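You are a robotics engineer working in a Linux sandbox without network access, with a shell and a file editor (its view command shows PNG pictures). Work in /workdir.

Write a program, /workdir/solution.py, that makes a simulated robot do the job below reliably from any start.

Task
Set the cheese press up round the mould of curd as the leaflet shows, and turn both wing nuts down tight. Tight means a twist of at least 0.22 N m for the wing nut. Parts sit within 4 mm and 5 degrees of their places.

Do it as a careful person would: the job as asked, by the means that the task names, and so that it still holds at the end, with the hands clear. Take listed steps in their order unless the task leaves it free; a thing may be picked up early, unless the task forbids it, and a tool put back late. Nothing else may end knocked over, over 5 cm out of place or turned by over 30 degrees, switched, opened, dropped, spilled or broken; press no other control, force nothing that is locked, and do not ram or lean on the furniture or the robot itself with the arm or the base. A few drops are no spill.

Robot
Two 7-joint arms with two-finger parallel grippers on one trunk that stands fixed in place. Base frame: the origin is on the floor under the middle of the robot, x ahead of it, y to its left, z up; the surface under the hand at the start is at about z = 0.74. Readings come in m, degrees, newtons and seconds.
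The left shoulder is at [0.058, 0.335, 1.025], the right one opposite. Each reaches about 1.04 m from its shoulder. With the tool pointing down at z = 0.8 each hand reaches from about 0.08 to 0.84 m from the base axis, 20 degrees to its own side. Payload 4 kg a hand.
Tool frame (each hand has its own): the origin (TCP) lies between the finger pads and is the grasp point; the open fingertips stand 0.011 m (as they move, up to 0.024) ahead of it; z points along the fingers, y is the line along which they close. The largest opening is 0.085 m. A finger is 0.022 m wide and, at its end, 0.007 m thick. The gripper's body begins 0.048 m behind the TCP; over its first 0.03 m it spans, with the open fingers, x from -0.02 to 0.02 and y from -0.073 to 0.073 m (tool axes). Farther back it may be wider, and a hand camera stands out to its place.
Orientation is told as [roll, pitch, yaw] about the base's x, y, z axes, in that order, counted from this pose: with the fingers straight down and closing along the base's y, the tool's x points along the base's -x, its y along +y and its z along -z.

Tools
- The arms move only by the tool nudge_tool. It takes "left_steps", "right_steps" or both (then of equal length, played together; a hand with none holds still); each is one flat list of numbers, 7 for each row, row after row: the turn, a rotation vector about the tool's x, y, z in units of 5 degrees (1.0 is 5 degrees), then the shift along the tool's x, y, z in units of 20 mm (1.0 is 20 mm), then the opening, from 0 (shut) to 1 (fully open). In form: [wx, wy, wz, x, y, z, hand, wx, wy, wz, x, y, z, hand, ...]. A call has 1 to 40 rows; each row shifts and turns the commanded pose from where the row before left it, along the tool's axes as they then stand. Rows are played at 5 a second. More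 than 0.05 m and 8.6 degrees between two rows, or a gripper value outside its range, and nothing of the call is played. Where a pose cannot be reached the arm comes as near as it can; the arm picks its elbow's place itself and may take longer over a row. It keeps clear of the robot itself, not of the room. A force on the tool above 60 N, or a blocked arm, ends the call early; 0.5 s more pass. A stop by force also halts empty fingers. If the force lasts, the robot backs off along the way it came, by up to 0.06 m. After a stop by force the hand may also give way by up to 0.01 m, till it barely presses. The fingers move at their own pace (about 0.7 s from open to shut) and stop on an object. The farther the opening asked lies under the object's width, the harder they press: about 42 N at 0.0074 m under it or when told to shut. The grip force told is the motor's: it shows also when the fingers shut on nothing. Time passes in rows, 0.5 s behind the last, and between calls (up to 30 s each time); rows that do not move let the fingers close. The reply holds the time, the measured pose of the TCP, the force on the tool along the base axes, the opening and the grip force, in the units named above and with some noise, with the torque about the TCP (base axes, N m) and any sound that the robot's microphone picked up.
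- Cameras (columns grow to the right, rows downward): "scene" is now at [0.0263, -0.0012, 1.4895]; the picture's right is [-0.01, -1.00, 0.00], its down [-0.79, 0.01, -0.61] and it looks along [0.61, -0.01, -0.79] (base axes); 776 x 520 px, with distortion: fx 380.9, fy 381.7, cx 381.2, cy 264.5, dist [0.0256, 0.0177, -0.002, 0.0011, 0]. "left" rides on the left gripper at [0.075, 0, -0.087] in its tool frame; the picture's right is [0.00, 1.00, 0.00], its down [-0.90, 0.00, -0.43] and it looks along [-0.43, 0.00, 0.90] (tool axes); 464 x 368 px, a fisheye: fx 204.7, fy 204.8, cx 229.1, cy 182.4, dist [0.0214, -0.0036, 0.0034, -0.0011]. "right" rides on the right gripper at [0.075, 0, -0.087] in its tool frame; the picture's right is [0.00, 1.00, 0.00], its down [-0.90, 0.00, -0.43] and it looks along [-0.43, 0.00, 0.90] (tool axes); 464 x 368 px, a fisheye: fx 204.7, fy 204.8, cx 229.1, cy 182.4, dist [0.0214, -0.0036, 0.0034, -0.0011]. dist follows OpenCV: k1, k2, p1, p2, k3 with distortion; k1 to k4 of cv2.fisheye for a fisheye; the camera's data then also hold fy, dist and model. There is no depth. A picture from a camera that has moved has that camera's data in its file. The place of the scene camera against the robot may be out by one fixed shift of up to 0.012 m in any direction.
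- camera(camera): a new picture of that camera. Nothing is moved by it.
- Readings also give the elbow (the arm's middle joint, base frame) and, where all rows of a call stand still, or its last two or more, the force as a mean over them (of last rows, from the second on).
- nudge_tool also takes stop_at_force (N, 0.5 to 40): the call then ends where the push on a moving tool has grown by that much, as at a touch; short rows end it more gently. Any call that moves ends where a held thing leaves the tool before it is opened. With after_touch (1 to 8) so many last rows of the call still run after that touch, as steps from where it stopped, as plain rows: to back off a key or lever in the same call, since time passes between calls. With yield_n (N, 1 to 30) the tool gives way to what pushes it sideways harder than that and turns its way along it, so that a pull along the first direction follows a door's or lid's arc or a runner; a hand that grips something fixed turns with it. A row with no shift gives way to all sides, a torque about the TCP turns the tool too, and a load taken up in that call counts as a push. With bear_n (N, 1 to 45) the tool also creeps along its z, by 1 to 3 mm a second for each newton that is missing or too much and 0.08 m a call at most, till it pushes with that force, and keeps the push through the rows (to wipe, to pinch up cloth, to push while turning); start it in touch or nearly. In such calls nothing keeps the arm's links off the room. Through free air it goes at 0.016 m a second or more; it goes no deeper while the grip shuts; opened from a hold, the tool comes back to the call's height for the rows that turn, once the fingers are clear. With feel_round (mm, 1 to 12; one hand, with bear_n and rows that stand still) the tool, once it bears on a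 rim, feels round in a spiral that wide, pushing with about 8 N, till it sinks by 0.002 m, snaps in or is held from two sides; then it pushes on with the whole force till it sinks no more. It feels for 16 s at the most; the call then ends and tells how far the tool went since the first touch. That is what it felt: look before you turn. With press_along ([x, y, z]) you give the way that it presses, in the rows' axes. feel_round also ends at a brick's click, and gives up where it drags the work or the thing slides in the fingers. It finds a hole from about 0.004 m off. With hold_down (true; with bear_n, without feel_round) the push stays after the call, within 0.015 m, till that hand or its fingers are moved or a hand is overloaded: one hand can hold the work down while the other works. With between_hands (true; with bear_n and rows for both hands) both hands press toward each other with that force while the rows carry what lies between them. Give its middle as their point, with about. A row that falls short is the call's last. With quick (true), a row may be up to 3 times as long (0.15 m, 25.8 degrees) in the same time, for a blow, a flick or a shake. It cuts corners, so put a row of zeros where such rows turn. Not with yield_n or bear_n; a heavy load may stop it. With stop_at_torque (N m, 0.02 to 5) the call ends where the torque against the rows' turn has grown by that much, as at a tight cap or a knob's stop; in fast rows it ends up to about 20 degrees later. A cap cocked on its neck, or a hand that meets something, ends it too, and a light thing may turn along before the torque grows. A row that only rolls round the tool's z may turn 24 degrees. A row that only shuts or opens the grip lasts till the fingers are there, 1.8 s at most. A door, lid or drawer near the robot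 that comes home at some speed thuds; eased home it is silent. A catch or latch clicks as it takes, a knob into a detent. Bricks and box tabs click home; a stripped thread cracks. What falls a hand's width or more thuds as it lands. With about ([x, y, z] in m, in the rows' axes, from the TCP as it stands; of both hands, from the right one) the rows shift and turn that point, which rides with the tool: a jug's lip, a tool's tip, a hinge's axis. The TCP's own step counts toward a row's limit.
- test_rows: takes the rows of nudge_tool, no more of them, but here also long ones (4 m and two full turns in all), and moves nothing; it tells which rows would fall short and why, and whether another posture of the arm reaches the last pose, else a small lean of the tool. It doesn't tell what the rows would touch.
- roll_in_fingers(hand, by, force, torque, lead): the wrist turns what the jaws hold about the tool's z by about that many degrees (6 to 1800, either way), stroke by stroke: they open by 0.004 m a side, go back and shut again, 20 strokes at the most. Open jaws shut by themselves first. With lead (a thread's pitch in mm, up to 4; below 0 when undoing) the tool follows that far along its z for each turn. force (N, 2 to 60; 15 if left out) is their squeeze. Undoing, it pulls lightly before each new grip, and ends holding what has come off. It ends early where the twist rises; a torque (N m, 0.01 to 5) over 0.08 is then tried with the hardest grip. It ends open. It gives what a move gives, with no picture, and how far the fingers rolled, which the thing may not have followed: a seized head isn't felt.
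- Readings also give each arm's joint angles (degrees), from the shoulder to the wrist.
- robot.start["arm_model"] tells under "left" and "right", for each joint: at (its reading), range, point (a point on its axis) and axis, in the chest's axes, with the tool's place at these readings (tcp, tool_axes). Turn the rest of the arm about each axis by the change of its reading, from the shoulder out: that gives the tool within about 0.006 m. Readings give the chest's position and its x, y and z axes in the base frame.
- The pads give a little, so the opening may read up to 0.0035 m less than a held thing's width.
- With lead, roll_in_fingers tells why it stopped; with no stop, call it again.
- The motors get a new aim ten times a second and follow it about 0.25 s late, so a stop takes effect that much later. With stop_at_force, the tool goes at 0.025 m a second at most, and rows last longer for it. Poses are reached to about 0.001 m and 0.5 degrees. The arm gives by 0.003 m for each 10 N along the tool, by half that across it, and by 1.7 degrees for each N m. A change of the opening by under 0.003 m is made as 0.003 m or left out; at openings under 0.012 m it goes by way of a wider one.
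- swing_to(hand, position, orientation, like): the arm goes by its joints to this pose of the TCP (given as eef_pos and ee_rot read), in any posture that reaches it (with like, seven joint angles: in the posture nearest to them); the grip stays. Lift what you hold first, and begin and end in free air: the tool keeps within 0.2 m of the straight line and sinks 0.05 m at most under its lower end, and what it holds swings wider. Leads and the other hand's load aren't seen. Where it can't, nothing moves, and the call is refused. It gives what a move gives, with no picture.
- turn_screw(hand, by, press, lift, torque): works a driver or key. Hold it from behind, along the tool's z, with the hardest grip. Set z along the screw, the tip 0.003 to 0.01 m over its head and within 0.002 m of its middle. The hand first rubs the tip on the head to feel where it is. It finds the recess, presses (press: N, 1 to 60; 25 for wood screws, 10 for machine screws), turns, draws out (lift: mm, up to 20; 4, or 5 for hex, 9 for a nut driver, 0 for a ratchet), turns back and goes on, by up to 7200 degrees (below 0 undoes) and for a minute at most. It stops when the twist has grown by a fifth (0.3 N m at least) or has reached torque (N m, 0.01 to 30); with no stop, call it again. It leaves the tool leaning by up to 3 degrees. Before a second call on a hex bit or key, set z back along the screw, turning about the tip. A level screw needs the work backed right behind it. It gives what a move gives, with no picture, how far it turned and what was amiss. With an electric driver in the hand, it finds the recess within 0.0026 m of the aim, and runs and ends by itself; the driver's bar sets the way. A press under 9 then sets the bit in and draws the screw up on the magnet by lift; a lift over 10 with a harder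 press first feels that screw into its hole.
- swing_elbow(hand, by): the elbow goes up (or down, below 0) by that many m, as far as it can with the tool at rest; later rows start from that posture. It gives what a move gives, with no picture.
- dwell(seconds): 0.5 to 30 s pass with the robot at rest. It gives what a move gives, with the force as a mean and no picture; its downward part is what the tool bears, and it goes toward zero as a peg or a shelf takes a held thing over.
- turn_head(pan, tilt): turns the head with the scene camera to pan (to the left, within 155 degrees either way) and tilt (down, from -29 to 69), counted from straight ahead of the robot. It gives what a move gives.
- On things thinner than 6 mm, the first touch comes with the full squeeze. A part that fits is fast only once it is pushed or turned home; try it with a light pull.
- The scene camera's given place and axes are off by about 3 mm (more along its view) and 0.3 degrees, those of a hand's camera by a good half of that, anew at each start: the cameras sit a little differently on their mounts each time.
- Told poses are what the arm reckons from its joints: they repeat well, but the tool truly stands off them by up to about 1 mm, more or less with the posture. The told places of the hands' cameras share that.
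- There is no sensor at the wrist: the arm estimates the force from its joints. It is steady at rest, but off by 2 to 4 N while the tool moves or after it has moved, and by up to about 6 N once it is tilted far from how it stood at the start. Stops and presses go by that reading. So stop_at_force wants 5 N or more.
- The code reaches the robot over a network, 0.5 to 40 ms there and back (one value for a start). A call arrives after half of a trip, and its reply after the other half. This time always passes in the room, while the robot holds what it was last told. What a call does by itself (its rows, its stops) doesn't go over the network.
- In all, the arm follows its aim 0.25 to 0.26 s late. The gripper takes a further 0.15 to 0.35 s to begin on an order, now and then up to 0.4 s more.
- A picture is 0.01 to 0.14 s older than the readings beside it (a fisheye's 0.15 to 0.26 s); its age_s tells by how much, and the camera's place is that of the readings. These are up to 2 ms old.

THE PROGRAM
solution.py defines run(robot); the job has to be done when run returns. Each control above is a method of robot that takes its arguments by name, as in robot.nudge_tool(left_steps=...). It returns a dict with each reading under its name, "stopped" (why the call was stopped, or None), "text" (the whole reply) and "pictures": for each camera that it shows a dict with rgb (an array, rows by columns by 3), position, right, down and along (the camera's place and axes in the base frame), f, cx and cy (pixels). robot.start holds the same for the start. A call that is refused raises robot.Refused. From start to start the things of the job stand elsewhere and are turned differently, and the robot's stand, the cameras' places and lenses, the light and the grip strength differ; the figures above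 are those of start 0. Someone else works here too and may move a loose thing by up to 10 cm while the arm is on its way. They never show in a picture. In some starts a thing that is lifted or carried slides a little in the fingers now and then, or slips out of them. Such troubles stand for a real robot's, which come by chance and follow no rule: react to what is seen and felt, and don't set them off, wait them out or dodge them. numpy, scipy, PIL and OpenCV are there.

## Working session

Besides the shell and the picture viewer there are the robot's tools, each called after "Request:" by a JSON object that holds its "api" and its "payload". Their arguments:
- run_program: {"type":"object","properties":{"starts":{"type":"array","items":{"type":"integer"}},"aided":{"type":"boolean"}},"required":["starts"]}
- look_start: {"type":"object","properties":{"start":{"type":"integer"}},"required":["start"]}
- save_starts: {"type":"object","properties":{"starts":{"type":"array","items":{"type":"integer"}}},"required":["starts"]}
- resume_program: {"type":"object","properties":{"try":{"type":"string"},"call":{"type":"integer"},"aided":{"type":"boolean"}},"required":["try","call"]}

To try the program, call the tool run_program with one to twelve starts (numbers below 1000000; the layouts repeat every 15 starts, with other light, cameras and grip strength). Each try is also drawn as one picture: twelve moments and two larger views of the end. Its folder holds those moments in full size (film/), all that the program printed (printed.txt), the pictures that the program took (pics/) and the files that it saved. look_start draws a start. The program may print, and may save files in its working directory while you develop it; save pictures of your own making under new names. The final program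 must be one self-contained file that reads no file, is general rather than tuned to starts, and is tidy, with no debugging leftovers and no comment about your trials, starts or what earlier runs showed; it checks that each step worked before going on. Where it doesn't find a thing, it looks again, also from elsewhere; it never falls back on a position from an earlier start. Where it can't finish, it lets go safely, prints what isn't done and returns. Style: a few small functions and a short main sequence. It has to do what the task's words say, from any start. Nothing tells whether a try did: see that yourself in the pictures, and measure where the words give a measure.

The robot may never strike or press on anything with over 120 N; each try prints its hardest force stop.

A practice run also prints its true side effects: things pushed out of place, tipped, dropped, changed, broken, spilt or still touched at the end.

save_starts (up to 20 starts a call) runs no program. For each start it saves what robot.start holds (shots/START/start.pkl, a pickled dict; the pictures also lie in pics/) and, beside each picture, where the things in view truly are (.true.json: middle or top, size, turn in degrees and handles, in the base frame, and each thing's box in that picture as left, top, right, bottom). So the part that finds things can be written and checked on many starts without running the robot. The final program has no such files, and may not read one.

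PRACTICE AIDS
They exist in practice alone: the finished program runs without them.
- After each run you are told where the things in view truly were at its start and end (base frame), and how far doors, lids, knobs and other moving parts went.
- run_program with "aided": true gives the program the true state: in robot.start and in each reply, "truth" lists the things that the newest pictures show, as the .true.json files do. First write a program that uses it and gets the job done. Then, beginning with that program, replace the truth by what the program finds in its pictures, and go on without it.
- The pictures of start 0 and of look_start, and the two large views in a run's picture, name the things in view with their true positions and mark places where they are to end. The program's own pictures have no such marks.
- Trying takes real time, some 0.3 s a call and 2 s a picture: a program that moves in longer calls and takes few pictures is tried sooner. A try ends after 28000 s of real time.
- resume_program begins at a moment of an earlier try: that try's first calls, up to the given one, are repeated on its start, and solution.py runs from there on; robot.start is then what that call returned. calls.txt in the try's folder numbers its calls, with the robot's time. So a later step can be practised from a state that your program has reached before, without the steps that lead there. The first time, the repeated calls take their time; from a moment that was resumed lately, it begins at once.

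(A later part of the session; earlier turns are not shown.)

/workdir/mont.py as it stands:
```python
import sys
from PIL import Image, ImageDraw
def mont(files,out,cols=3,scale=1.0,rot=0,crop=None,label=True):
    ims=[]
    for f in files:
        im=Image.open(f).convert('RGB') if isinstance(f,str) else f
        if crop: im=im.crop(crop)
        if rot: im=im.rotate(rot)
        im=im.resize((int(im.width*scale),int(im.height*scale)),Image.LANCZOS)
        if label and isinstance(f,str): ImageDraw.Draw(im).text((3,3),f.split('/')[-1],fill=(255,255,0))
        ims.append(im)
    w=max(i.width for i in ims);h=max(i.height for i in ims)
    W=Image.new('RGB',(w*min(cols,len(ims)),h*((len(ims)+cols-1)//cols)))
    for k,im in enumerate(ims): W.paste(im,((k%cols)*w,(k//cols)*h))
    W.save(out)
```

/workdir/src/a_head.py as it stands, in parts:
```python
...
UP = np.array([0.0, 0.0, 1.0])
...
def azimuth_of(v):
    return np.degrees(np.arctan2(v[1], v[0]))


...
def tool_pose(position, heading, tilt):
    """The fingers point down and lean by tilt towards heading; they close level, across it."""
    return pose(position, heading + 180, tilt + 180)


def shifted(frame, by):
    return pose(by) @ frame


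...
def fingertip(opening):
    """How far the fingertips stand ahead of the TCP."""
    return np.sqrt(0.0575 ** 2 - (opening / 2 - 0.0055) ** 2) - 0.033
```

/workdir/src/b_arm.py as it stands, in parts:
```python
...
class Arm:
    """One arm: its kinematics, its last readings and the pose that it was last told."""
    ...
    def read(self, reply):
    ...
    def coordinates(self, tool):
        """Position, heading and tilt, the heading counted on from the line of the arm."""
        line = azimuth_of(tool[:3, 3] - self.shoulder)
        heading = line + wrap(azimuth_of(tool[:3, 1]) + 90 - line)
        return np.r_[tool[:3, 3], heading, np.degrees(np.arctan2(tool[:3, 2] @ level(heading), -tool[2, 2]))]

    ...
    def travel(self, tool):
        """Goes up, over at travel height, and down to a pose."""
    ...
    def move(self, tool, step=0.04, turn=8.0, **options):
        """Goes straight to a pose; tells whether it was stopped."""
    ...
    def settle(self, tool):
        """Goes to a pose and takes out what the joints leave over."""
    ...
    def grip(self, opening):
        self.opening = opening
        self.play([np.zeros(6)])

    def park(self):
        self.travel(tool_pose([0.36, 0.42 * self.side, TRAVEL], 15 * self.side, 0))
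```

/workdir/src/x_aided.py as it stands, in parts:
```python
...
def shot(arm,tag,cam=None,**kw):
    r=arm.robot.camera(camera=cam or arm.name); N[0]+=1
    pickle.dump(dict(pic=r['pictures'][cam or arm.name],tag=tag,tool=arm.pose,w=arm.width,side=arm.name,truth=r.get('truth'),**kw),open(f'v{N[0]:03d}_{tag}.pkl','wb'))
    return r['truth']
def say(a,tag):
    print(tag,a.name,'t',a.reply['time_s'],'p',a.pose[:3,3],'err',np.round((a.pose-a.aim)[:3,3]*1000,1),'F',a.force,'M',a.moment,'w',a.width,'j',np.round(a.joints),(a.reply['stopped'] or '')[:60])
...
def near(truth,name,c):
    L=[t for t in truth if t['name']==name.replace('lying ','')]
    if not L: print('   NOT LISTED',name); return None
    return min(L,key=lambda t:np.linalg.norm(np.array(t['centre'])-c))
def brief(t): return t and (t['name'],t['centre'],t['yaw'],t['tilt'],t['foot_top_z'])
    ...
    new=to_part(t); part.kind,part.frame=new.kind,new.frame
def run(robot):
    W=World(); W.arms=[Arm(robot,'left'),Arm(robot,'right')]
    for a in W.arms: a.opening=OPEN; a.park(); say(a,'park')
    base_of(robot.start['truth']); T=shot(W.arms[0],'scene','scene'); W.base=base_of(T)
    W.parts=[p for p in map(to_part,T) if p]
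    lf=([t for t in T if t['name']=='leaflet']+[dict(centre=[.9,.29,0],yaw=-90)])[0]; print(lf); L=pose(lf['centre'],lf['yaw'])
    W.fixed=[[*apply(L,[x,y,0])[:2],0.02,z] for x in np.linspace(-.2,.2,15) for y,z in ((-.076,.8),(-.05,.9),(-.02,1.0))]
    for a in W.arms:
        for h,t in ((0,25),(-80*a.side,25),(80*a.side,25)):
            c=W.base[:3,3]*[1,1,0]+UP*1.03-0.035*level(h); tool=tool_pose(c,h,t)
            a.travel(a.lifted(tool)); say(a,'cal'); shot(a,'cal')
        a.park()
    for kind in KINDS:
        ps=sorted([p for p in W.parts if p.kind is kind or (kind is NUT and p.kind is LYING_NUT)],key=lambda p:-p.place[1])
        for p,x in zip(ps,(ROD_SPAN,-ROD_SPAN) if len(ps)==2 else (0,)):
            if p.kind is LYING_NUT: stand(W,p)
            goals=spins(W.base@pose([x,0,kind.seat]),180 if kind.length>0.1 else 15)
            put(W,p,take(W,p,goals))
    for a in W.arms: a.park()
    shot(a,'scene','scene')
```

```bash
cd /workdir; grep -E "^plan|SET|depth|^shut|expected|NOT" runs/010_start1/printed.txt | cut -c1-190; ls runs/010_start1/*.pkl | wc -l; tail -5 runs/010_start0/calls.txt | cut -c1-300
```

```text
plan whey dish 1.8 [  0.7423   0.2624   0.7757 -81.      28.    ] [   0.6723   -0.0109    0.8057 -105.       28.    ]
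shut left t 99.3 p [0.7423 0.2621 0.7756] err [-0.  -0.3 -0.1] F [ 1.6 -1.1  2.3] M [0.55 0.27 0.11] w 0.0036 j [ -8.  66.  -4.  52. -27.  63. 100.] 
    ('whey dish', [0.618, 0.031, 0.962], -117.0, 3, [0.947, 0.976]) expected [0.6187 0.0333 0.9481]
    depth vs plan -0.3 ('whey dish', [0.612, 0.001, 0.784], -117.0, 3, [0.769, 0.798])
   SET ('whey dish', [0.611, 0.001, 0.78], -117.0, 0, [0.77, 0.79]) [0.61 0.  ] -90.0
plan cheese mould 0.0 [  0.5829  -0.4258   0.8084 -98.      15.    ] [ 0.563  -0.0028  0.8414 90.     15.    ]
shut right t 138.7 p [ 0.583  -0.4254  0.808 ] err [ 0.1  0.4 -0.4] F [0.4 0.7 1.8] M [-0.21 -0.13 -0.06] w 0.0049 j [   0.   46.    4.   86.   16.   50. -107.] 
    ('cheese mould', [0.61, -0.034, 0.978], -72.0, 0, [0.948, 1.009]) expected [ 0.6101 -0.0349  0.9477]
    depth vs plan 0.6 ('cheese mould', [0.61, 0.0, 0.804], -72.0, 0, [0.774, 0.834])
   SET ('cheese mould', [0.61, 0.0, 0.804], -72.0, 0, [0.774, 0.834]) [0.61 0.  ] -90.0
plan yellow pressing disc 0.0 [  0.5292   0.213    0.7792 -12.      25.    ] [ 0.6051  0.      0.8477 -0.     25.    ]
shut right t 177.8 p [0.5293 0.2134 0.7796] err [0.1 0.4 0.4] F [-0.8 -0.9  0.2] M [-0.34 -0.09  0.05] w 0.0212 j [ 60.  66.   4.  51.  24.  58. -83.] 
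    ('yellow pressing disc', [0.575, 0.0, 0.963], -75.0, 0, [0.948, 0.979]) expected [0.5754 0.0004 0.9479]
    depth vs plan -0.1 ('yellow pressing disc', [0.611, 0.001, 0.823], -75.0, 0, [0.808, 0.839])
   SET ('yellow pressing disc', [0.611, 0.001, 0.823], -75.0, 0, [0.808, 0.839]) [0.61 0.  ] -90.0
plan red pusher block 0.0 [  0.4712   0.1085   0.7769 -22.      25.    ] [ 0.6059  0.      0.8529 -0.     25.    ]
shut right t 206.9 p [0.4712 0.1085 0.7769] err [-0. -0. -0.] F [-0.7 -0.4  0.4] M [-0.34 -0.12 -0.04] w 0.0403 j [  62.   54.    5.   80.   29.   46. -101.] 
    ('red pusher block', [0.574, -0.001, 0.966], 165.0, 0, [0.948, 0.985]) expected [0.5747 0.     0.9482]
    depth vs plan 1.7 ('red pusher block', [0.612, 0.001, 0.836], 164.0, 0, [0.818, 0.854])
   SET ('red pusher block', [0.611, 0.001, 0.836], 165.0, 0, [0.818, 0.854]) [0.61 0.  ] -90.0
plan wooden pressing bar 0.0 [  0.4177   0.2646   0.7687 101.      20.    ] [ 0.61   -0.0035  0.8807 90.     20.    ]
shut right t 237.1 p [0.4175 0.2645 0.769 ] err [-0.2 -0.1  0.3] F [1.6 0.4 0.8] M [-0.46  0.25  0.19] w 0.034 j [ 50.  59.  -5.  66. -16.  43.  59.] 
    ('wooden pressing bar', [0.57, 0.0, 0.957], 90.0, 0, [0.947, 0.966]) expected [ 0.5697 -0.      0.9479]
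    depth vs plan 2.2 ('wooden pressing bar', [0.611, 0.0, 0.863], 90.0, 0, [0.854, 0.872])
   SET ('wooden pressing bar', [0.611, 0.0, 0.863], 90.0, 0, [0.854, 0.872]) [0.61 0.  ] -90.0
plan spring 0.1 [ 0.581   0.3375  0.7787 66.     25.    ] [   0.6113    0.0928    0.9087 -105.       25.    ]
shut left t 278.8 p [0.5804 0.3371 0.7785] err [-0.6 -0.4 -0.2] F [0.1 0.1 0.6] M [-0.01  0.11  0.01] w 0.0187 j [  18.   46.    8.  100.   35.   35. -108.] 
    ('spring', [0.619, 0.12, 0.965], -75.0, 0, [0.949, 0.981]) expected [0.6189 0.1217 0.9489]
    depth vs plan -3.1 ('spring', [0.609, 0.086, 0.883], -75.0, 0, [0.867, 0.899])
   SET ('spring', [0.609, 0.088, 0.882], -74.0, 5, [0.865, 0.899]) [0.61 0.  ] -90.0
plan spring 0.0 [  0.8475  -0.2461   0.7787 -23.      25.    ] [ 0.61   -0.0929  0.9087 90.     25.    ]
shut right t 328.3 p [ 0.8472 -0.2464  0.7789] err [-0.3 -0.3  0.2] F [ 0.9 -0.3  0.5] M [-0.27  0.   -0.02] w 0.0193 j [ 12.  68.   2.  45.  16.  48. -44.] 
    ('spring', [0.61, -0.124, 0.963], -75.0, 0, [0.947, 0.979]) expected [ 0.6096 -0.1228  0.9477]
    depth vs plan -2.6 ('spring', [0.61, -0.086, 0.883], -75.0, 0, [0.867, 0.899])
   SET ('spring', [0.61, -0.087, 0.888], -76.0, 0, [0.872, 0.904]) [0.61 0.  ] -90.0
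plan metal top bar 0.8 [ 0.5729 -0.2519  0.7674 31.     20.    ] [ 0.61   -0.0037  0.9294 90.     20.    ]
shut right t 365.2 p [ 0.5726 -0.2522  0.7671] err [-0.3 -0.3 -0.3] F [ 0.8 -0.5  1.5] M [-0.57  0.26  0.07] w 0.0281 j [ -4.  42. -10. 111. -19.  10.  47.] 
    ('metal top bar', [0.57, 0.0, 0.953], 90.0, 0, [0.948, 0.958]) expected [ 0.5697 -0.0001  0.9479]
    depth vs plan 1.6 ('metal top bar', [0.61, 0.0, 0.909], 90.0, 0, [0.904, 0.914])
   SET ('metal top bar', [0.61, 0.0, 0.909], 90.0, 0, [0.904, 0.914]) [0.61 0.  ] -90.0
plan brass collar 0.0 [ 0.7268  0.3636  0.7674 63.     25.    ] [   0.6113    0.0927    0.9399 -105.       25.    ]
shut left t 402.5 p [0.7268 0.3633 0.7678] err [ 0.  -0.3  0.4] F [-0.9 -1.5  0.1] M [ 0.24 -0.31  0.02] w 0.0209 j [ 10.  59.   4.  68.  28.  48. -89.] 
    ('brass collar', [0.619, 0.12, 0.952], -105.0, 0, [0.948, 0.957]) expected [0.619  0.1219 0.9478]
    depth vs plan 0.2 ('brass collar', [0.61, 0.088, 0.917], -105.0, 0, [0.912, 0.921])
   SET ('brass collar', [0.61, 0.088, 0.917], -105.0, 1, [0.913, 0.922]) [0.61 0.  ] -90.0
plan brass collar 0.0 [  0.7109  -0.1716   0.7674 -64.      25.    ] [ 0.61   -0.0929  0.9399 90.     25.    ]
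shut right t 448.5 p [ 0.7104 -0.1713  0.7676] err [-0.5  0.3  0.2] F [ 0.7 -0.9  0.9] M [ 0.01  0.   -0.04] w 0.0212 j [  26.   65.    3.   55.   25.   62. -101.] 
    ('brass collar', [0.61, -0.124, 0.953], 16.0, 1, [0.948, 0.957]) expected [ 0.6099 -0.1228  0.9481]
    depth vs plan -1.0 ('brass collar', [0.611, -0.088, 0.916], 16.0, 2, [0.911, 0.921])
   SET ('brass collar', [0.61, -0.087, 0.918], 17.0, 0, [0.913, 0.923]) [0.61 0.  ] -90.0
plan lying wing nut 4.3 [  0.6659   0.3613   0.7664  65.     -30.    ] [ 0.6531  0.3375  0.7601 60.     60.    ]
shut left t 493.0 p [0.6658 0.3612 0.7662] err [-0.1 -0.1 -0.2] F [-0.8 -1.4  1.5] M [ 0.45 -0.25  0.04] w 0.0419 j [-17.  73.  -8.  39. -16.  87. -49.] 
plan wing nut 0.3 [  0.6587   0.3549   0.7687 -30.      20.    ] [   0.6119    0.0913    0.9587 -120.       20.    ]
shut left t 527.5 p [0.6585 0.3547 0.7685] err [-0.2 -0.2 -0.2] F [ 1.9 -1.5  2.8] M [ 0.43  0.21 -0.01] w 0.0167 j [-12.  49.  -5.  92. -21.  25.  57.] 
    ('wing nut', [0.57, 0.088, 0.959], 60.0, 0, [0.948, 0.97]) expected [0.5703 0.0883 0.9479]
    depth vs plan -0.4 ('wing nut', [0.61, 0.088, 0.941], 60.0, 0, [0.93, 0.952])
   SET ('wing nut', [0.61, 0.088, 0.941], 60.0, 0, [0.93, 0.952]) [0.61 0.  ] -90.0
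plan lying wing nut 2.8 [   0.632    -0.4394    0.7664 -151.      -30.    ] [   0.6446   -0.4177    0.7601 -105.       60.    ]
shut right t 565.7 p [ 0.6323 -0.4395  0.766 ] err [ 0.3 -0.1 -0.4] F [-0.2 -1.1 -0.3] M [-0.36 -0.06 -0.01] w 0.0419 j [-32.  50. -14. 101. -48.  18. -82.] 
plan wing nut 0.4 [  0.6382  -0.4346   0.768  -14.      10.    ] [ 0.61   -0.0898  0.958  90.     10.    ]
shut right t 596.6 p [ 0.6386 -0.4349  0.7674] err [ 0.4 -0.3 -0.6] F [ 0.6 -0.5  0.8] M [-0.19  0.11  0.07] w 0.0167 j [-10.  49.   0.  87.   0.  34.  -4.] 
    ('wing nut', [0.57, -0.089, 0.959], 90.0, 1, [0.948, 0.97]) expected [ 0.5697 -0.0877  0.9478]
    depth vs plan -1.2 ('wing nut', [0.61, -0.088, 0.941], 89.0, 0, [0.93, 0.952])
   SET ('wing nut', [0.61, -0.088, 0.941], 89.0, 0, [0.93, 0.952]) [0.61 0.  ] -90.0
62
93 164.7 s nudge_tool
94 165.8 s nudge_tool
95 165.8 s camera
96 167.7 s nudge_tool
97 171.3 s swing_to
```

View /workdir/runs/010_start1/film.png

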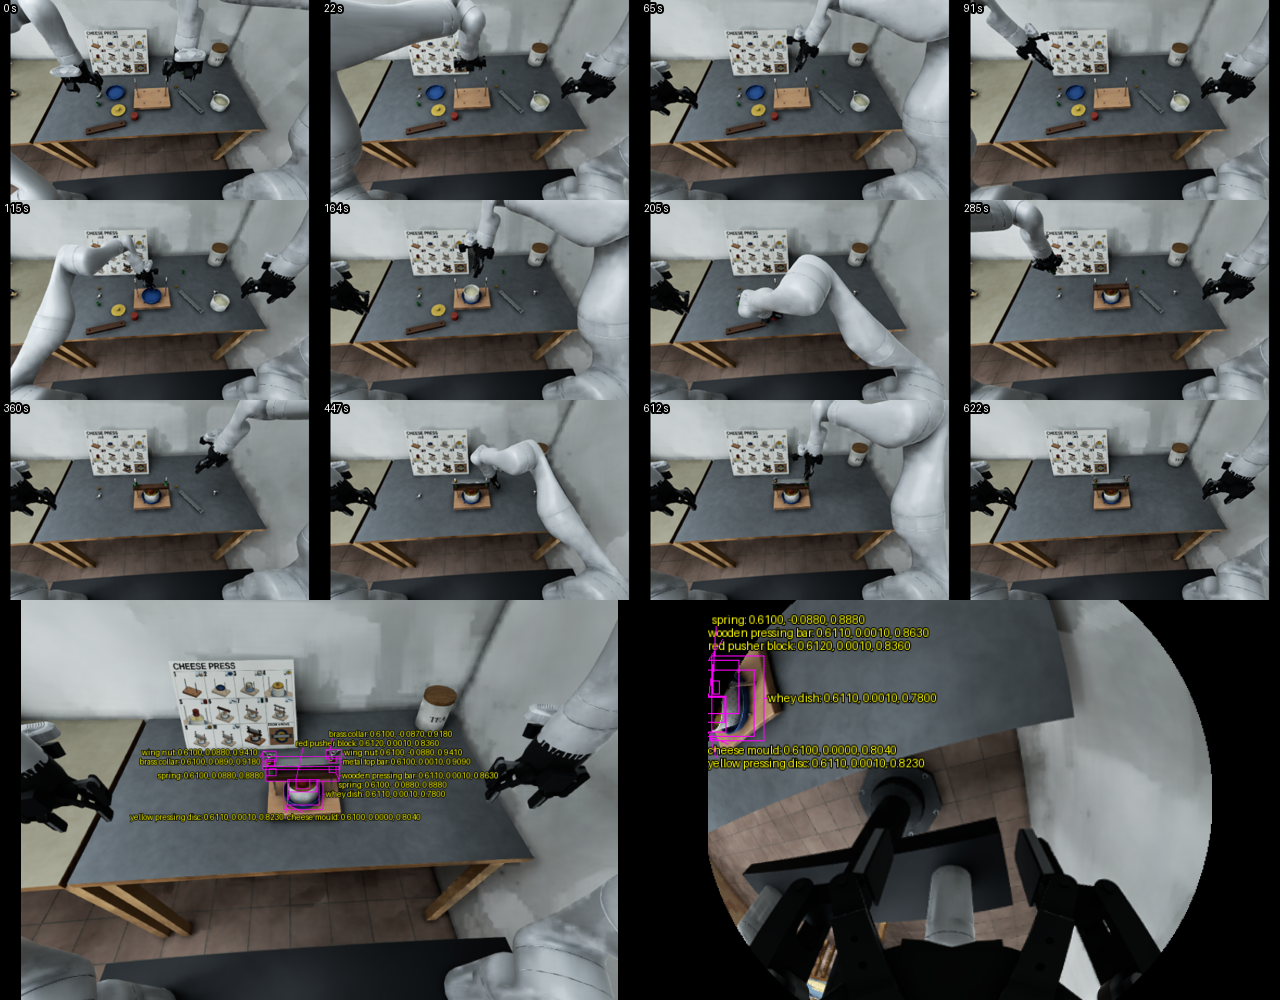

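```bash
cd /workdir; tail -12 runs/010_start1/calls.txt; python3 - <<'E'
s=open('src/x_aided.py').read()
s=s[:s.index('def run(robot)')]
open('src/x_lib.py','w').write(s)
E
cat > src/x_nut.py <<'E'
def run(robot):
    arms=[Arm(robot,'left'),Arm(robot,'right')]
    for a,y in zip(arms,(0.088,-0.088)):
        T=shot(a,'scene','scene'); c=np.array([0.61,y,0.94]); t=near(T,'wing nut',c); print(brief(t))
        mid=azimuth_of(c-a.shoulder)
        h=mid+110+((t['yaw']-mid-110+90)%180-90)
        z=0.930+0.003+fingertip(0.022)
        a.opening=0.05
        a.travel(tool_pose([0.61,y,z+0.05],mid,0)); say(a,'above'); shot(a,'nut_above')
        a.move(tool_pose([0.61,y,z+0.05],h,0),turn=22); say(a,'wound')
        a.settle(tool_pose([0.61,y,z],h,0)); say(a,'down')
        for k in range(13 if y>0 else 9):
            a.grip(0.022); m0=a.moment[2]
            p=a.aim[:3,3]
            st=a.move(tool_pose(p,h-110,0),turn=23,stop_at_torque=0.25)
            if not st: st=a.move(tool_pose(p,h-219,0),turn=23 if k<8 else 8,stop_at_torque=0.25)
            say(a,f'turn{k}'); print('     ',brief(near(a.reply['truth'],'wing nut',c)),'dM',round(a.moment[2]-m0,2),st)
            m1=a.moment[2]
            a.grip(0.05); print('      released dM',round(m1-a.moment[2],2))
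            if st: break
            a.move(tool_pose(p,h-110,0),turn=23); a.move(tool_pose(p-UP*0.0006,h,0),turn=23)
        a.move(shifted(a.aim,UP*0.05)); T=shot(a,'nut_after')
        for t in T: print('   ',brief(t))
        a.park()
E
cat src/a_head.py src/b_arm.py src/c_parts.py src/x_lib.py src/x_nut.py > solution.py
```

```text
379 608.2 s camera
380 610.6 s nudge_tool
381 611.9 s nudge_tool
382 613.0 s nudge_tool
383 614.4 s nudge_tool
384 614.4 s camera
385 615.2 s swing_to
386 615.9 s nudge_tool
387 618.7 s swing_to
388 621.4 s swing_to
389 622.1 s nudge_tool
390 622.1 s camera
```

```bash
cd /workdir; cat > vw.py <<'E'
import pickle,glob,sys,numpy as np
from PIL import Image, ImageDraw
from mont import mont
def load(f): return pickle.load(open(f,'rb'))
def im(f,crop=None,s=1.0):
    i=Image.fromarray(load(f)['pic']['rgb'])
    if crop: i=i.crop(crop)
    i=i.resize((int(i.width*s),int(i.height*s)),Image.BICUBIC)
    ImageDraw.Draw(i).text((3,3),f.split('/')[-1],fill=(255,255,0))
    return i
if __name__=='__main__':
    fs=sum([sorted(glob.glob(g)) for g in sys.argv[1].split(',')],[])
    s=float(sys.argv[2]) if len(sys.argv)>2 else 1.0
    cols=int(sys.argv[3]) if len(sys.argv)>3 else 4
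    crop=eval(sys.argv[4]) if len(sys.argv)>4 else None
    mont([im(f,crop,s) for f in fs],'pics/a.png',cols)
E
python3 vw.py 'runs/010_start1/*put_*.pkl' 1.0 4
```

```text
(no output)
```

View /workdir/pics/a.png

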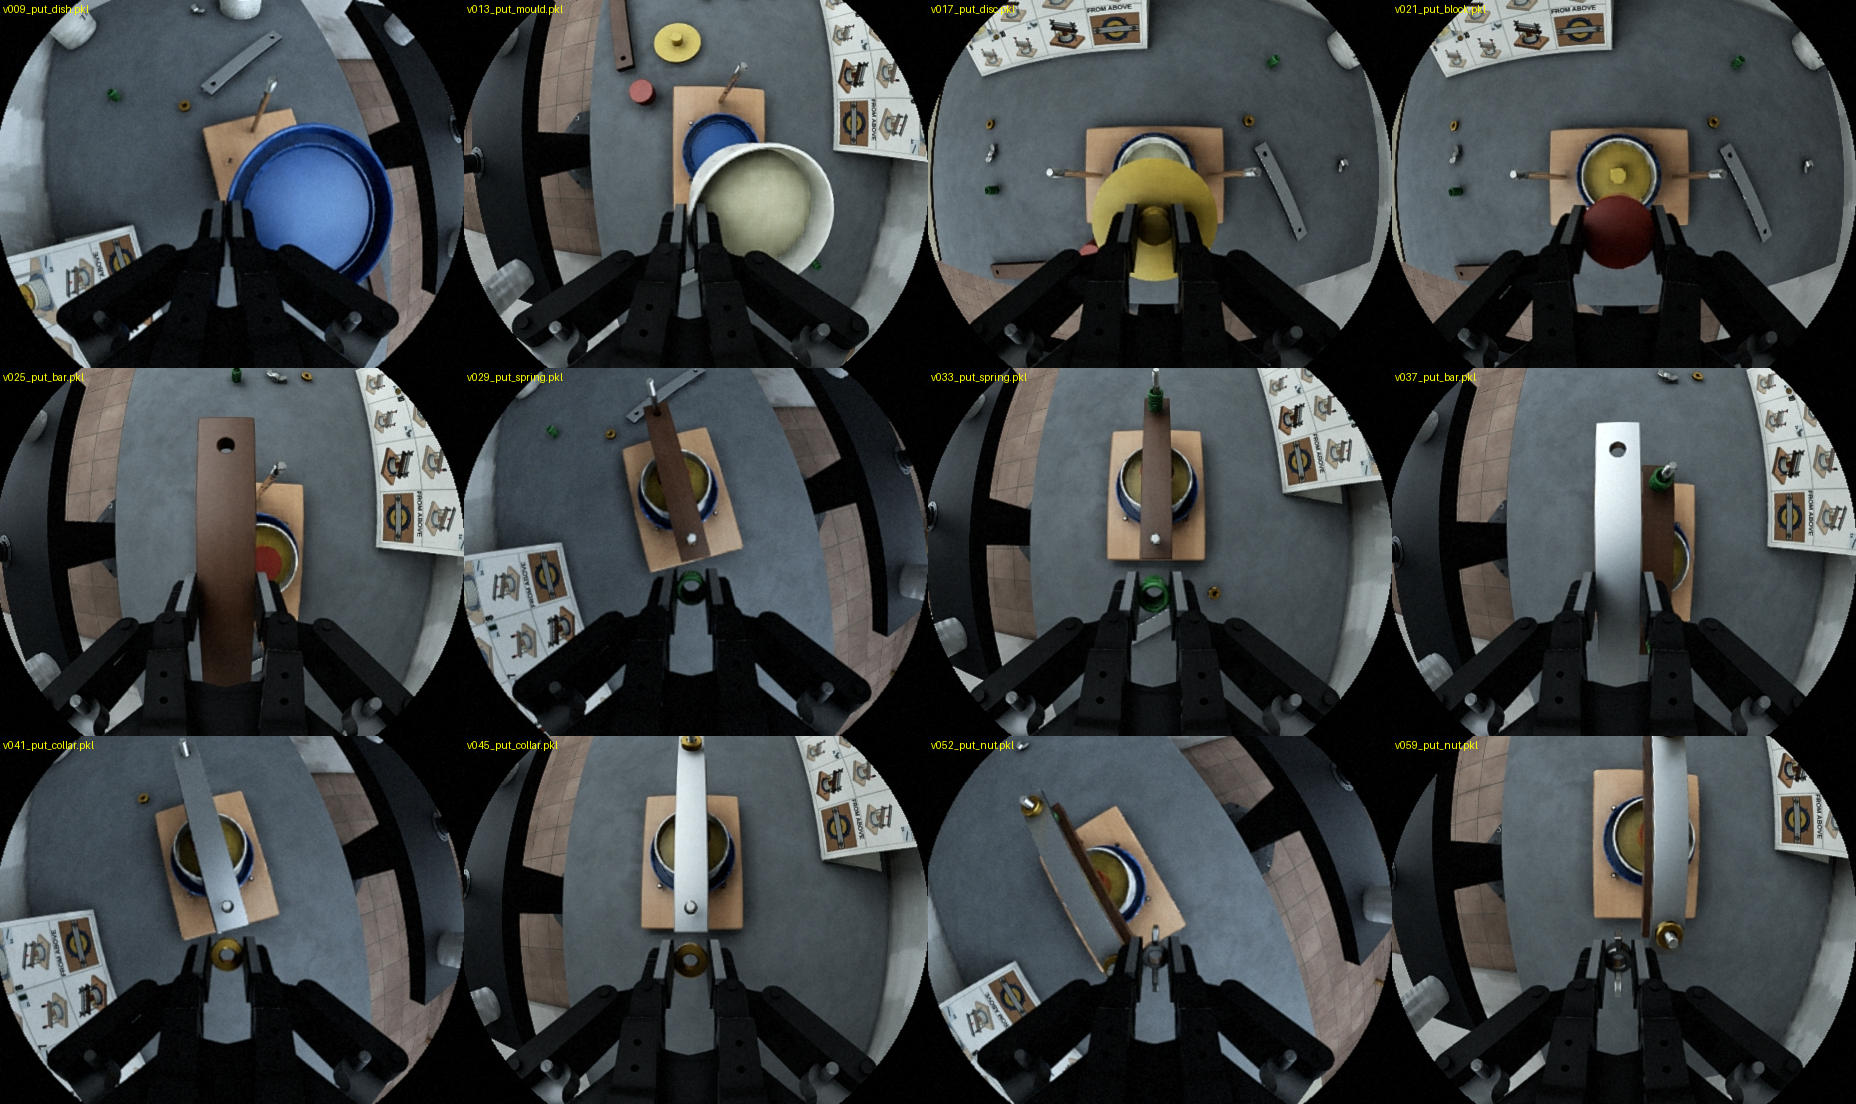

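Request:
{"api": "resume_program", "payload": {"try": "010_start1", "call": 390, "aided": true}}

```text
start 1: the program ran to its end; ended at 740 s after 71 calls; force stops 0; side effects: none; picture: runs/011_start1/film.png
truly, at the start (base frame, m): whey dish middle [0.681, 0.247, 0.75], turned -96.0 degrees; cheese mould middle [0.536, -0.422, 0.77], turned 97.0 degrees; yellow pressing disc middle [0.534, 0.212, 0.755], turned -87.0 degrees; red pusher block middle [0.475, 0.107, 0.758], turned 143.0 degrees; wooden pressing bar middle [0.417, 0.268, 0.749], turned 101.0 degrees; metal top bar middle [0.576, -0.25, 0.745], turned 31.0 degrees; spring middle [0.583, 0.342, 0.756], turned 96.0 degrees; brass collar middle [0.729, 0.368, 0.744], turned 63.0 degrees; spring middle [0.852, -0.248, 0.756], turned 172.0 degrees; brass collar middle [0.713, -0.176, 0.744], turned -139.0 degrees; wing nut middle [0.662, 0.353, 0.748], turned 155.0 degrees; wing nut middle [0.64, -0.435, 0.748], turned -61.0 degrees; cheese press base middle [0.61, 0.0, 0.838], turned -90.0 degrees
truly, at the end (base frame, m): whey dish middle [0.611, 0.001, 0.78], turned -117.0 degrees; cheese mould middle [0.61, 0.0, 0.804], turned -72.0 degrees; yellow pressing disc middle [0.611, 0.001, 0.823], turned -75.0 degrees; red pusher block middle [0.612, 0.001, 0.836], turned 165.0 degrees; wooden pressing bar middle [0.611, 0.001, 0.863], turned 90.0 degrees; metal top bar middle [0.61, 0.001, 0.909], turned 90.0 degrees; spring middle [0.61, 0.088, 0.888], turned -74.0 degrees; brass collar middle [0.61, 0.089, 0.918], turned -105.0 degrees; spring middle [0.61, -0.088, 0.888], turned -76.0 degrees; brass collar middle [0.61, -0.087, 0.918], turned 17.0 degrees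; wing nut middle [0.61, 0.088, 0.939], turned 59.0 degrees; wing nut middle [0.61, -0.088, 0.938], turned -92.0 degrees
] 
      ('wing nut', [0.61, -0.088, 0.94], -93.0, 0, [0.929, 0.951]) dM -0.04 None
      released dM 0.01
turn1 right t 687.1 p [ 0.6097 -0.0874  0.957 ] err [-0.3  0.6  0.4] F [ 0.8 -1.4  0. ] M [-0.05  0.17  0.16] w 0.022 j [  47.   52.   59.   58.  -42.   88. -130.] 
      ('wing nut', [0.61, -0.088, 0.939], 88.0, 0, [0.928, 0.95]) dM 0.01 None
      released dM 0.09
turn2 right t 697.8 p [ 0.6096 -0.0881  0.9565] err [-0.4 -0.1  0.5] F [ 0.7 -1.4  0.2] M [ 0.   -0.02 -0.09] w 0.0223 j [  46.   52.   57.   59.  -41.   88. -130.] 
      ('wing nut', [0.61, -0.088, 0.939], -92.0, 0, [0.928, 0.95]) dM -0.23 None
      released dM 0.03
turn3 right t 709.6 p [ 0.6099 -0.0875  0.9564] err [-0.1  0.5  1. ] F [ 1.3 -1.1  1. ] M [-0.19  0.16  0.09] w 0.0229 j [  48.   54.   64.   59.  -47.   90. -128.] 
      ('wing nut', [0.61, -0.088, 0.938], 89.0, 0, [0.927, 0.949]) dM 0.11 None
      released dM 0.03
turn4 right t 720.6 p [ 0.6099 -0.088   0.9558] err [-0.1  0.   1. ] F [ 1.8 -1.7  0.5] M [ 0.    0.35 -0.02] w 0.022 j [  46.   52.   57.   59.  -41.   88. -130.] 
      ('wing nut', [0.61, -0.088, 0.938], -92.0, 0, [0.927, 0.949]) dM -0.07 None
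      released dM 0.04
turn5 right t 728.2 p [ 0.6091 -0.0868  0.9545] err [0. 0. 0.] F [ 0.  -0.5  0.8] M [-0.13  0.02 -0.08] w 0.022 j [  5.  53. -51.  56.  38.  86.  25.] stopped in row 2 (right hand): the torque grew by the amount
      ('wing nut', [0.61, -0.088, 0.938], -92.0, 0, [0.927, 0.949]) dM 0.05 stopped in row 2 (right hand): the torque grew by the amount asked; the commanded pose is now the measured one
      released dM 0.01
    ('whey dish', [0.611, 0.001, 0.78], -117.0, 0, [0.77, 0.79])
    ('cheese mould', [0.61, 0.0, 0.804], -72.0, 0, [0.774, 0.834])
    ('yellow pressing disc', [0.611, 0.001, 0.823], -75.0, 0, [0.808, 0.839])
    ('red pusher block', [0.612, 0.001, 0.836], 165.0, 0, [0.818, 0.854])
    ('wooden pressing bar', [0.611, 0.001, 0.863], 90.0, 0, [0.854, 0.872])
    ('metal top bar', [0.61, 0.001, 0.909], 90.0, 0, [0.904, 0.914])
    ('spring', [0.61, 0.088, 0.888], -74.0, 0, [0.872, 0.904])
    ('brass collar', [0.61, 0.089, 0.918], -105.0, 0, [0.914, 0.923])
    ('spring', [0.61, -0.088, 0.888], -76.0, 0, [0.872, 0.904])
    ('brass collar', [0.61, -0.087, 0.918], 17.0, 0, [0.914, 0.923])
    ('wing nut', [0.61, 0.088, 0.939], 59.0, 0, [0.928, 0.95])
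    ('wing nut', [0.61, -0.088, 0.938], -92.0, 0, [0.927, 0.949])
    ('cheese press base', [0.61, 0.0, 0.838], -90.0, 0, [0.74, 0.936])
```

```bash
cd /workdir; cut -c1-200 runs/011_start1/printed.txt | head -60; cat runs/011_start1/calls.txt | sed -n 391,420p
```

```text
('wing nut', [0.61, 0.088, 0.941], 60.0, 0, [0.93, 0.952])
above left t 628.8 p [0.6103 0.0876 1.0071] err [ 0.3 -0.4 -0.1] F [-0.5  0.6  0.5] M [ 0.06 -0.16 -0.06] w 0.05 j [23. 43. -1. 49.  1. 88. -0.] 
wound left t 630.6 p [0.6096 0.0881 1.0066] err [-0.4  0.1 -0.6] F [-1.  -0.1  0.6] M [ 0.15 -0.25  0.17] w 0.05 j [ 43.  48.  52.  52. -36.  93. -65.] 
down left t 631.5 p [0.6101 0.0881 0.9575] err [0.1 0.1 0.3] F [-0.8 -0.6  1. ] M [ 0.19 -0.28  0.27] w 0.05 j [ 44.  50.  50.  59. -36.  86. -63.] 
turn0 left t 637.5 p [0.6103 0.0884 0.9576] err [0.3 0.4 0.4] F [ 0.5 -0.9 -0.7] M [ 0.22 -0.49  0.12] w 0.0223 j [  1.  57. -65.  56.  50.  91. 109.] 
      ('wing nut', [0.61, 0.088, 0.94], -121.0, 0, [0.929, 0.951]) dM -0.17 None
      released dM 0.05
turn1 left t 649.0 p [0.6103 0.0881 0.957 ] err [0. 0. 0.] F [-0.1 -0.9  0.1] M [ 0.42 -0.07  0.21] w 0.022 j [  2.  56. -63.  56.  48.  90. 108.] stopped in row 5 (left hand): the torque grew by the 
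      ('wing nut', [0.61, 0.088, 0.939], 59.0, 0, [0.928, 0.95]) dM 0.29 stopped in row 5 (left hand): the torque grew by the amount asked; the commanded pose is now the measured one
      released dM 0.01
    ('whey dish', [0.611, 0.001, 0.78], -117.0, 0, [0.77, 0.79])
    ('cheese mould', [0.61, 0.0, 0.804], -72.0, 0, [0.774, 0.834])
    ('yellow pressing disc', [0.611, 0.001, 0.823], -75.0, 0, [0.808, 0.839])
    ('red pusher block', [0.612, 0.001, 0.836], 165.0, 0, [0.818, 0.854])
    ('wooden pressing bar', [0.611, 0.001, 0.863], 90.0, 0, [0.854, 0.872])
    ('metal top bar', [0.61, 0.001, 0.909], 90.0, 0, [0.904, 0.914])
    ('spring', [0.61, 0.088, 0.888], -74.0, 0, [0.872, 0.904])
    ('brass collar', [0.61, 0.089, 0.918], -105.0, 0, [0.914, 0.923])
    ('spring', [0.61, -0.088, 0.888], -76.0, 0, [0.872, 0.904])
    ('brass collar', [0.61, -0.087, 0.918], 17.0, 0, [0.914, 0.923])
    ('wing nut', [0.61, 0.088, 0.939], 59.0, 0, [0.928, 0.95])
    ('wing nut', [0.61, -0.088, 0.941], 89.0, 0, [0.93, 0.952])
    ('cheese press base', [0.61, 0.0, 0.838], -90.0, 0, [0.74, 0.936])
    ('leaflet', [0.96, 0.223, 0.873], -91.0, 0, [0.74, 1.005])
('wing nut', [0.61, -0.088, 0.941], 89.0, 0, [0.93, 0.952])
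above right t 668.5 p [ 0.6098 -0.088   1.0075] err [-0.2  0.   0.3] F [ 0.4 -0.5 -0.2] M [-0.45  0.03 -0.07] w 0.0508 j [23. 43. -1. 50.  1. 87. -0.] 
wound right t 669.8 p [ 0.6097 -0.0887  1.0069] err [-0.3 -0.7 -0.3] F [ 1.1 -1.1  0.1] M [-0.1   0.12 -0.05] w 0.0508 j [  6.  51. -53.  49.  39.  93.  46.] 
down right t 670.8 p [ 0.6098 -0.0882  0.9575] err [-0.2 -0.2  0.3] F [-0.9 -1.2  0.7] M [-0.12 -0.03  0.04] w 0.0508 j [  4.  53. -52.  56.  39.  86.  44.] 
turn0 right t 676.4 p [ 0.6096 -0.0877  0.9579] err [-0.4  0.3  0.7] F [-0.5  1.6  1. ] M [-0.41  0.02  0.01] w 0.0216 j [  49.   56.   70.   59.  -51.   92. -126.] 
      ('wing nut', [0.61, -0.088, 0.94], -93.0, 0, [0.929, 0.951]) dM -0.04 None
      released dM 0.01
turn1 right t 687.1 p [ 0.6097 -0.0874  0.957 ] err [-0.3  0.6  0.4] F [ 0.8 -1.4  0. ] M [-0.05  0.17  0.16] w 0.022 j [  47.   52.   59.   58.  -42.   88. -130.] 
      ('wing nut', [0.61, -0.088, 0.939], 88.0, 0, [0.928, 0.95]) dM 0.01 None
      released dM 0.09
turn2 right t 697.8 p [ 0.6096 -0.0881  0.9565] err [-0.4 -0.1  0.5] F [ 0.7 -1.4  0.2] M [ 0.   -0.02 -0.09] w 0.0223 j [  46.   52.   57.   59.  -41.   88. -130.] 
      ('wing nut', [0.61, -0.088, 0.939], -92.0, 0, [0.928, 0.95]) dM -0.23 None
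      released dM 0.03
turn3 right t 709.6 p [ 0.6099 -0.0875  0.9564] err [-0.1  0.5  1. ] F [ 1.3 -1.1  1. ] M [-0.19  0.16  0.09] w 0.0229 j [  48.   54.   64.   59.  -47.   90. -128.] 
      ('wing nut', [0.61, -0.088, 0.938], 89.0, 0, [0.927, 0.949]) dM 0.11 None
      released dM 0.03
turn4 right t 720.6 p [ 0.6099 -0.088   0.9558] err [-0.1  0.   1. ] F [ 1.8 -1.7  0.5] M [ 0.    0.35 -0.02] w 0.022 j [  46.   52.   57.   59.  -41.   88. -130.] 
      ('wing nut', [0.61, -0.088, 0.938], -92.0, 0, [0.927, 0.949]) dM -0.07 None
      released dM 0.04
turn5 right t 728.2 p [ 0.6091 -0.0868  0.9545] err [0. 0. 0.] F [ 0.  -0.5  0.8] M [-0.13  0.02 -0.08] w 0.022 j [  5.  53. -51.  56.  38.  86.  25.] stopped in row 2 (right hand): the torque grew by
      ('wing nut', [0.61, -0.088, 0.938], -92.0, 0, [0.927, 0.949]) dM 0.05 stopped in row 2 (right hand): the torque grew by the amount asked; the commanded pose is now the measured one
      released dM 0.01
    ('whey dish', [0.611, 0.001, 0.78], -117.0, 0, [0.77, 0.79])
    ('cheese mould', [0.61, 0.0, 0.804], -72.0, 0, [0.774, 0.834])
    ('yellow pressing disc', [0.611, 0.001, 0.823], -75.0, 0, [0.808, 0.839])
    ('red pusher block', [0.612, 0.001, 0.836], 165.0, 0, [0.818, 0.854])
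    ('wooden pressing bar', [0.611, 0.001, 0.863], 90.0, 0, [0.854, 0.872])
    ('metal top bar', [0.61, 0.001, 0.909], 90.0, 0, [0.904, 0.914])
    ('spring', [0.61, 0.088, 0.888], -74.0, 0, [0.872, 0.904])
    ('brass collar', [0.61, 0.089, 0.918], -105.0, 0, [0.914, 0.923])
    ('spring', [0.61, -0.088, 0.888], -76.0, 0, [0.872, 0.904])
    ('brass collar', [0.61, -0.087, 0.918], 17.0, 0, [0.914, 0.923])
    ('wing nut', [0.61, 0.088, 0.939], 59.0, 0, [0.928, 0.95])
    ('wing nut', [0.61, -0.088, 0.938], -92.0, 0, [0.927, 0.949])
    ('cheese press base', [0.61, 0.0, 0.838], -90.0, 0, [0.74, 0.936])
391 622.1 s camera
392 625.0 s swing_to
393 627.6 s swing_to
394 628.8 s nudge_tool
395 628.9 s camera
396 630.6 s nudge_tool
397 631.5 s nudge_tool
398 632.6 s nudge_tool
399 634.5 s nudge_tool
400 637.5 s nudge_tool
401 639.2 s nudge_tool
402 641.1 s nudge_tool
403 643.4 s nudge_tool
404 644.5 s nudge_tool
405 646.4 s nudge_tool
406 649.0 s nudge_tool
407 650.3 s nudge_tool
408 651.3 s nudge_tool
409 651.3 s camera
410 652.0 s nudge_tool
411 654.7 s swing_to
412 657.3 s swing_to
413 661.0 s swing_to
414 661.7 s nudge_tool
415 661.7 s camera
416 664.6 s swing_to
417 667.3 s swing_to
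418 668.5 s nudge_tool
419 668.5 s camera
420 669.8 s nudge_tool
```

```bash
cd /workdir; cat > src/x_nut.py <<'E'
def still(a):
    a.read(a.robot.dwell(seconds=0.6)); return a.moment[2]
def run(robot):
    arms=[Arm(robot,'left'),Arm(robot,'right')]
    for a,y in zip(arms,(0.088,-0.088)):
        T=shot(a,'scene','scene'); c=np.array([0.61,y,0.94]); t=near(T,'wing nut',c); print(brief(t))
        mid=azimuth_of(c-a.shoulder)
        h=mid+110+((t['yaw']-mid-110+90)%180-90)
        z=0.930+0.003+fingertip(0.022)
        a.opening=0.05
        a.travel(tool_pose([0.61,y,z+0.05],mid,0))
        a.move(tool_pose([0.61,y,z+0.05],h,0),turn=22)
        a.settle(tool_pose([0.61,y,z],h,0)); say(a,'down')
        done=False
        for k in range(16):
            a.grip(0.022); p=a.aim[:3,3]
            if k<10:
                a.move(tool_pose(p,h-110,0),turn=23); a.move(tool_pose(p,h-219,0),turn=23)
                print(k,brief(near(a.reply['truth'],'wing nut',c)),a.reply['time_s'])
            else:
                for d in range(39,220,15):
                    a.move(tool_pose(p,h-d,0),turn=8); m1=still(a); w=a.width; t=near(a.reply['truth'],'wing nut',c); yaw=a.coordinates(a.pose)[3]
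                    a.grip(0.028); m2=still(a)
                    mb=near(a.reply['truth'],'metal top bar',c)
                    print(k,d,'dM',round(m1-m2,3),'m',m1,'w',w,'hand',round(yaw,1),t['yaw'],t['foot_top_z'],'bar',mb['yaw'],mb['tilt'],mb['centre'],a.force,a.reply.get('sound'))
                    if abs(m1-m2)>0.33: done=True; break
                    a.grip(0.022)
            a.grip(0.05)
            if done: break
            a.move(tool_pose(p,h-110,0),turn=23); a.move(tool_pose(p-UP*0.0006,h,0),turn=23)
        print(a.reply['text'])
        a.move(shifted(a.aim,UP*0.05)); T=shot(a,'nut_after')
        for t in T: print('   ',brief(t))
        a.park()
E
cat src/a_head.py src/b_arm.py src/c_parts.py src/x_lib.py src/x_nut.py > solution.py
```

```text
(no output)
```

Request:
{"api": "resume_program", "payload": {"try": "010_start1", "call": 390, "aided": true}}

```text
start 1: the program ran to its end; ended at 1405 s after 599 calls; force stops 0; side effects: none; picture: runs/012_start1/film.png
truly, at the start (base frame, m): whey dish middle [0.681, 0.247, 0.75], turned -96.0 degrees; cheese mould middle [0.536, -0.422, 0.77], turned 97.0 degrees; yellow pressing disc middle [0.534, 0.212, 0.755], turned -87.0 degrees; red pusher block middle [0.475, 0.107, 0.758], turned 143.0 degrees; wooden pressing bar middle [0.417, 0.268, 0.749], turned 101.0 degrees; metal top bar middle [0.576, -0.25, 0.745], turned 31.0 degrees; spring middle [0.583, 0.342, 0.756], turned 96.0 degrees; brass collar middle [0.729, 0.368, 0.744], turned 63.0 degrees; spring middle [0.852, -0.248, 0.756], turned 172.0 degrees; brass collar middle [0.713, -0.176, 0.744], turned -139.0 degrees; wing nut middle [0.662, 0.353, 0.748], turned 155.0 degrees; wing nut middle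 [0.64, -0.435, 0.748], turned -61.0 degrees; cheese press base middle [0.61, 0.0, 0.838], turned -90.0 degrees
truly, at the end (base frame, m): whey dish middle [0.614, 0.002, 0.779], turned -120.0 degrees; cheese mould middle [0.613, 0.002, 0.803], turned -75.0 degrees; yellow pressing disc middle [0.614, 0.002, 0.822], turned -78.0 degrees; red pusher block middle [0.615, 0.001, 0.835], turned 161.0 degrees; wooden pressing bar middle [0.613, 0.002, 0.862], turned 86.0 degrees; metal top bar middle [0.613, 0.002, 0.908], turned 86.0 degrees; spring middle [0.618, 0.09, 0.886], turned -77.0 degrees; brass collar middle [0.618, 0.09, 0.916], turned -110.0 degrees; spring middle [0.607, -0.086, 0.887], turned -80.0 degrees; brass collar middle [0.607, -0.086, 0.918], turned 11.0 degrees; wing nut middle [0.619, 0.09, 0.932], turned 3.0 degrees; wing nut middle [0.608, -0.086, 0.933], turned 85.0 degrees
2, 0.944] bar 89.0 1 [0.609, 0.0, 0.908] [0.9 0.4 1.5] None
11 174 dM 0.0 m -0.01 w 0.0223 hand -85.1 130.0 [0.922, 0.944] bar 89.0 1 [0.609, 0.0, 0.908] [0.9 1.2 1.6] None
11 189 dM 0.0 m 0.05 w 0.0223 hand -100.0 115.0 [0.922, 0.944] bar 89.0 0 [0.609, 0.0, 0.908] [ 0.2 -0.1  1.6] None
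11 204 dM 0.0 m 0.09 w 0.022 hand -114.8 100.0 [0.922, 0.944] bar 89.0 0 [0.609, 0.0, 0.908] [1.1 0.8 0.7] None
11 219 dM -0.09 m -0.01 w 0.0229 hand -130.0 89.0 [0.922, 0.944] bar 89.0 0 [0.609, 0.0, 0.908] [1.7 1.9 0.3] None
12 39 dM 0.09 m 0.03 w 0.0229 hand 50.0 89.0 [0.922, 0.944] bar 89.0 0 [0.609, 0.0, 0.908] [0.1 0.1 1.5] None
12 54 dM 0.35 m 0.84 w 0.0292 hand 37.1 85.0 [0.922, 0.944] bar 86.0 0 [0.613, 0.002, 0.908] [-4.1  3.5  0.1] None
time_s: 1392.6
left_eef_pos: [0.3603, 0.4199, 1.0299]
left_ee_rot: [-0.1, 0.0, -165.0]
left_force: [0.6, -0.2, -0.1]
left_mean force: [0.58, -0.27, -0.06]
left_moment: [0.13, -0.16, -0.03]
left_grip_width: 0.05
left_grip_force: 0.0
left_joint angles: [64.1, 8.6, 92.0, 108.9, -9.0, 71.6, 15.8]
left_elbow: [0.1009, 0.273, 1.44]
right_eef_pos: [0.608, -0.0856, 0.952]
right_ee_rot: [0.0, 0.0, -143.9]
right_force: [0.2, 0.3, -0.1]
right_mean force: [-0.03, 0.66, -0.05]
right_moment: [-0.25, 0.19, 0.01]
right_grip_width: 0.0508
right_grip_force: 0.1
right_joint angles: [-0.3, 62.3, -77.3, 56.6, 60.1, 95.4, -18.5]
right_elbow: [0.4289, -0.3419, 1.2258]
right joints allow a turn about the tool's z of: [170.0, -200.0]
chest position: [0.0001, -0.0001, 1.0248]
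chest axes: [[1.0, 0.0, 0.0], [0.0, 1.0, 0.0], [0.0, 0.0, 1.0]]
head pan, tilt: [-3.3, 52.8]
    ('whey dish', [0.614, 0.002, 0.779], -120.0, 0, [0.769, 0.79])
    ('cheese mould', [0.613, 0.002, 0.803], -75.0, 0, [0.773, 0.833])
    ('yellow pressing disc', [0.614, 0.002, 0.822], -78.0, 0, [0.807, 0.838])
    ('red pusher block', [0.615, 0.001, 0.835], 161.0, 0, [0.817, 0.853])
    ('wooden pressing bar', [0.613, 0.002, 0.862], 86.0, 0, [0.852, 0.871])
    ('metal top bar', [0.613, 0.002, 0.908], 86.0, 0, [0.902, 0.913])
    ('spring', [0.618, 0.09, 0.886], -77.0, 0, [0.87, 0.902])
    ('brass collar', [0.618, 0.09, 0.916], -110.0, 0, [0.912, 0.921])
    ('spring', [0.607, -0.086, 0.887], -80.0, 0, [0.871, 0.903])
    ('brass collar', [0.607, -0.086, 0.918], 11.0, 0, [0.913, 0.922])
    ('wing nut', [0.619, 0.09, 0.932], 3.0, 0, [0.921, 0.943])
    ('wing nut', [0.608, -0.086, 0.933], 85.0, 0, [0.922, 0.944])
    ('cheese press base', [0.613, 0.002, 0.838], -94.0, 0, [0.74, 0.936])
```

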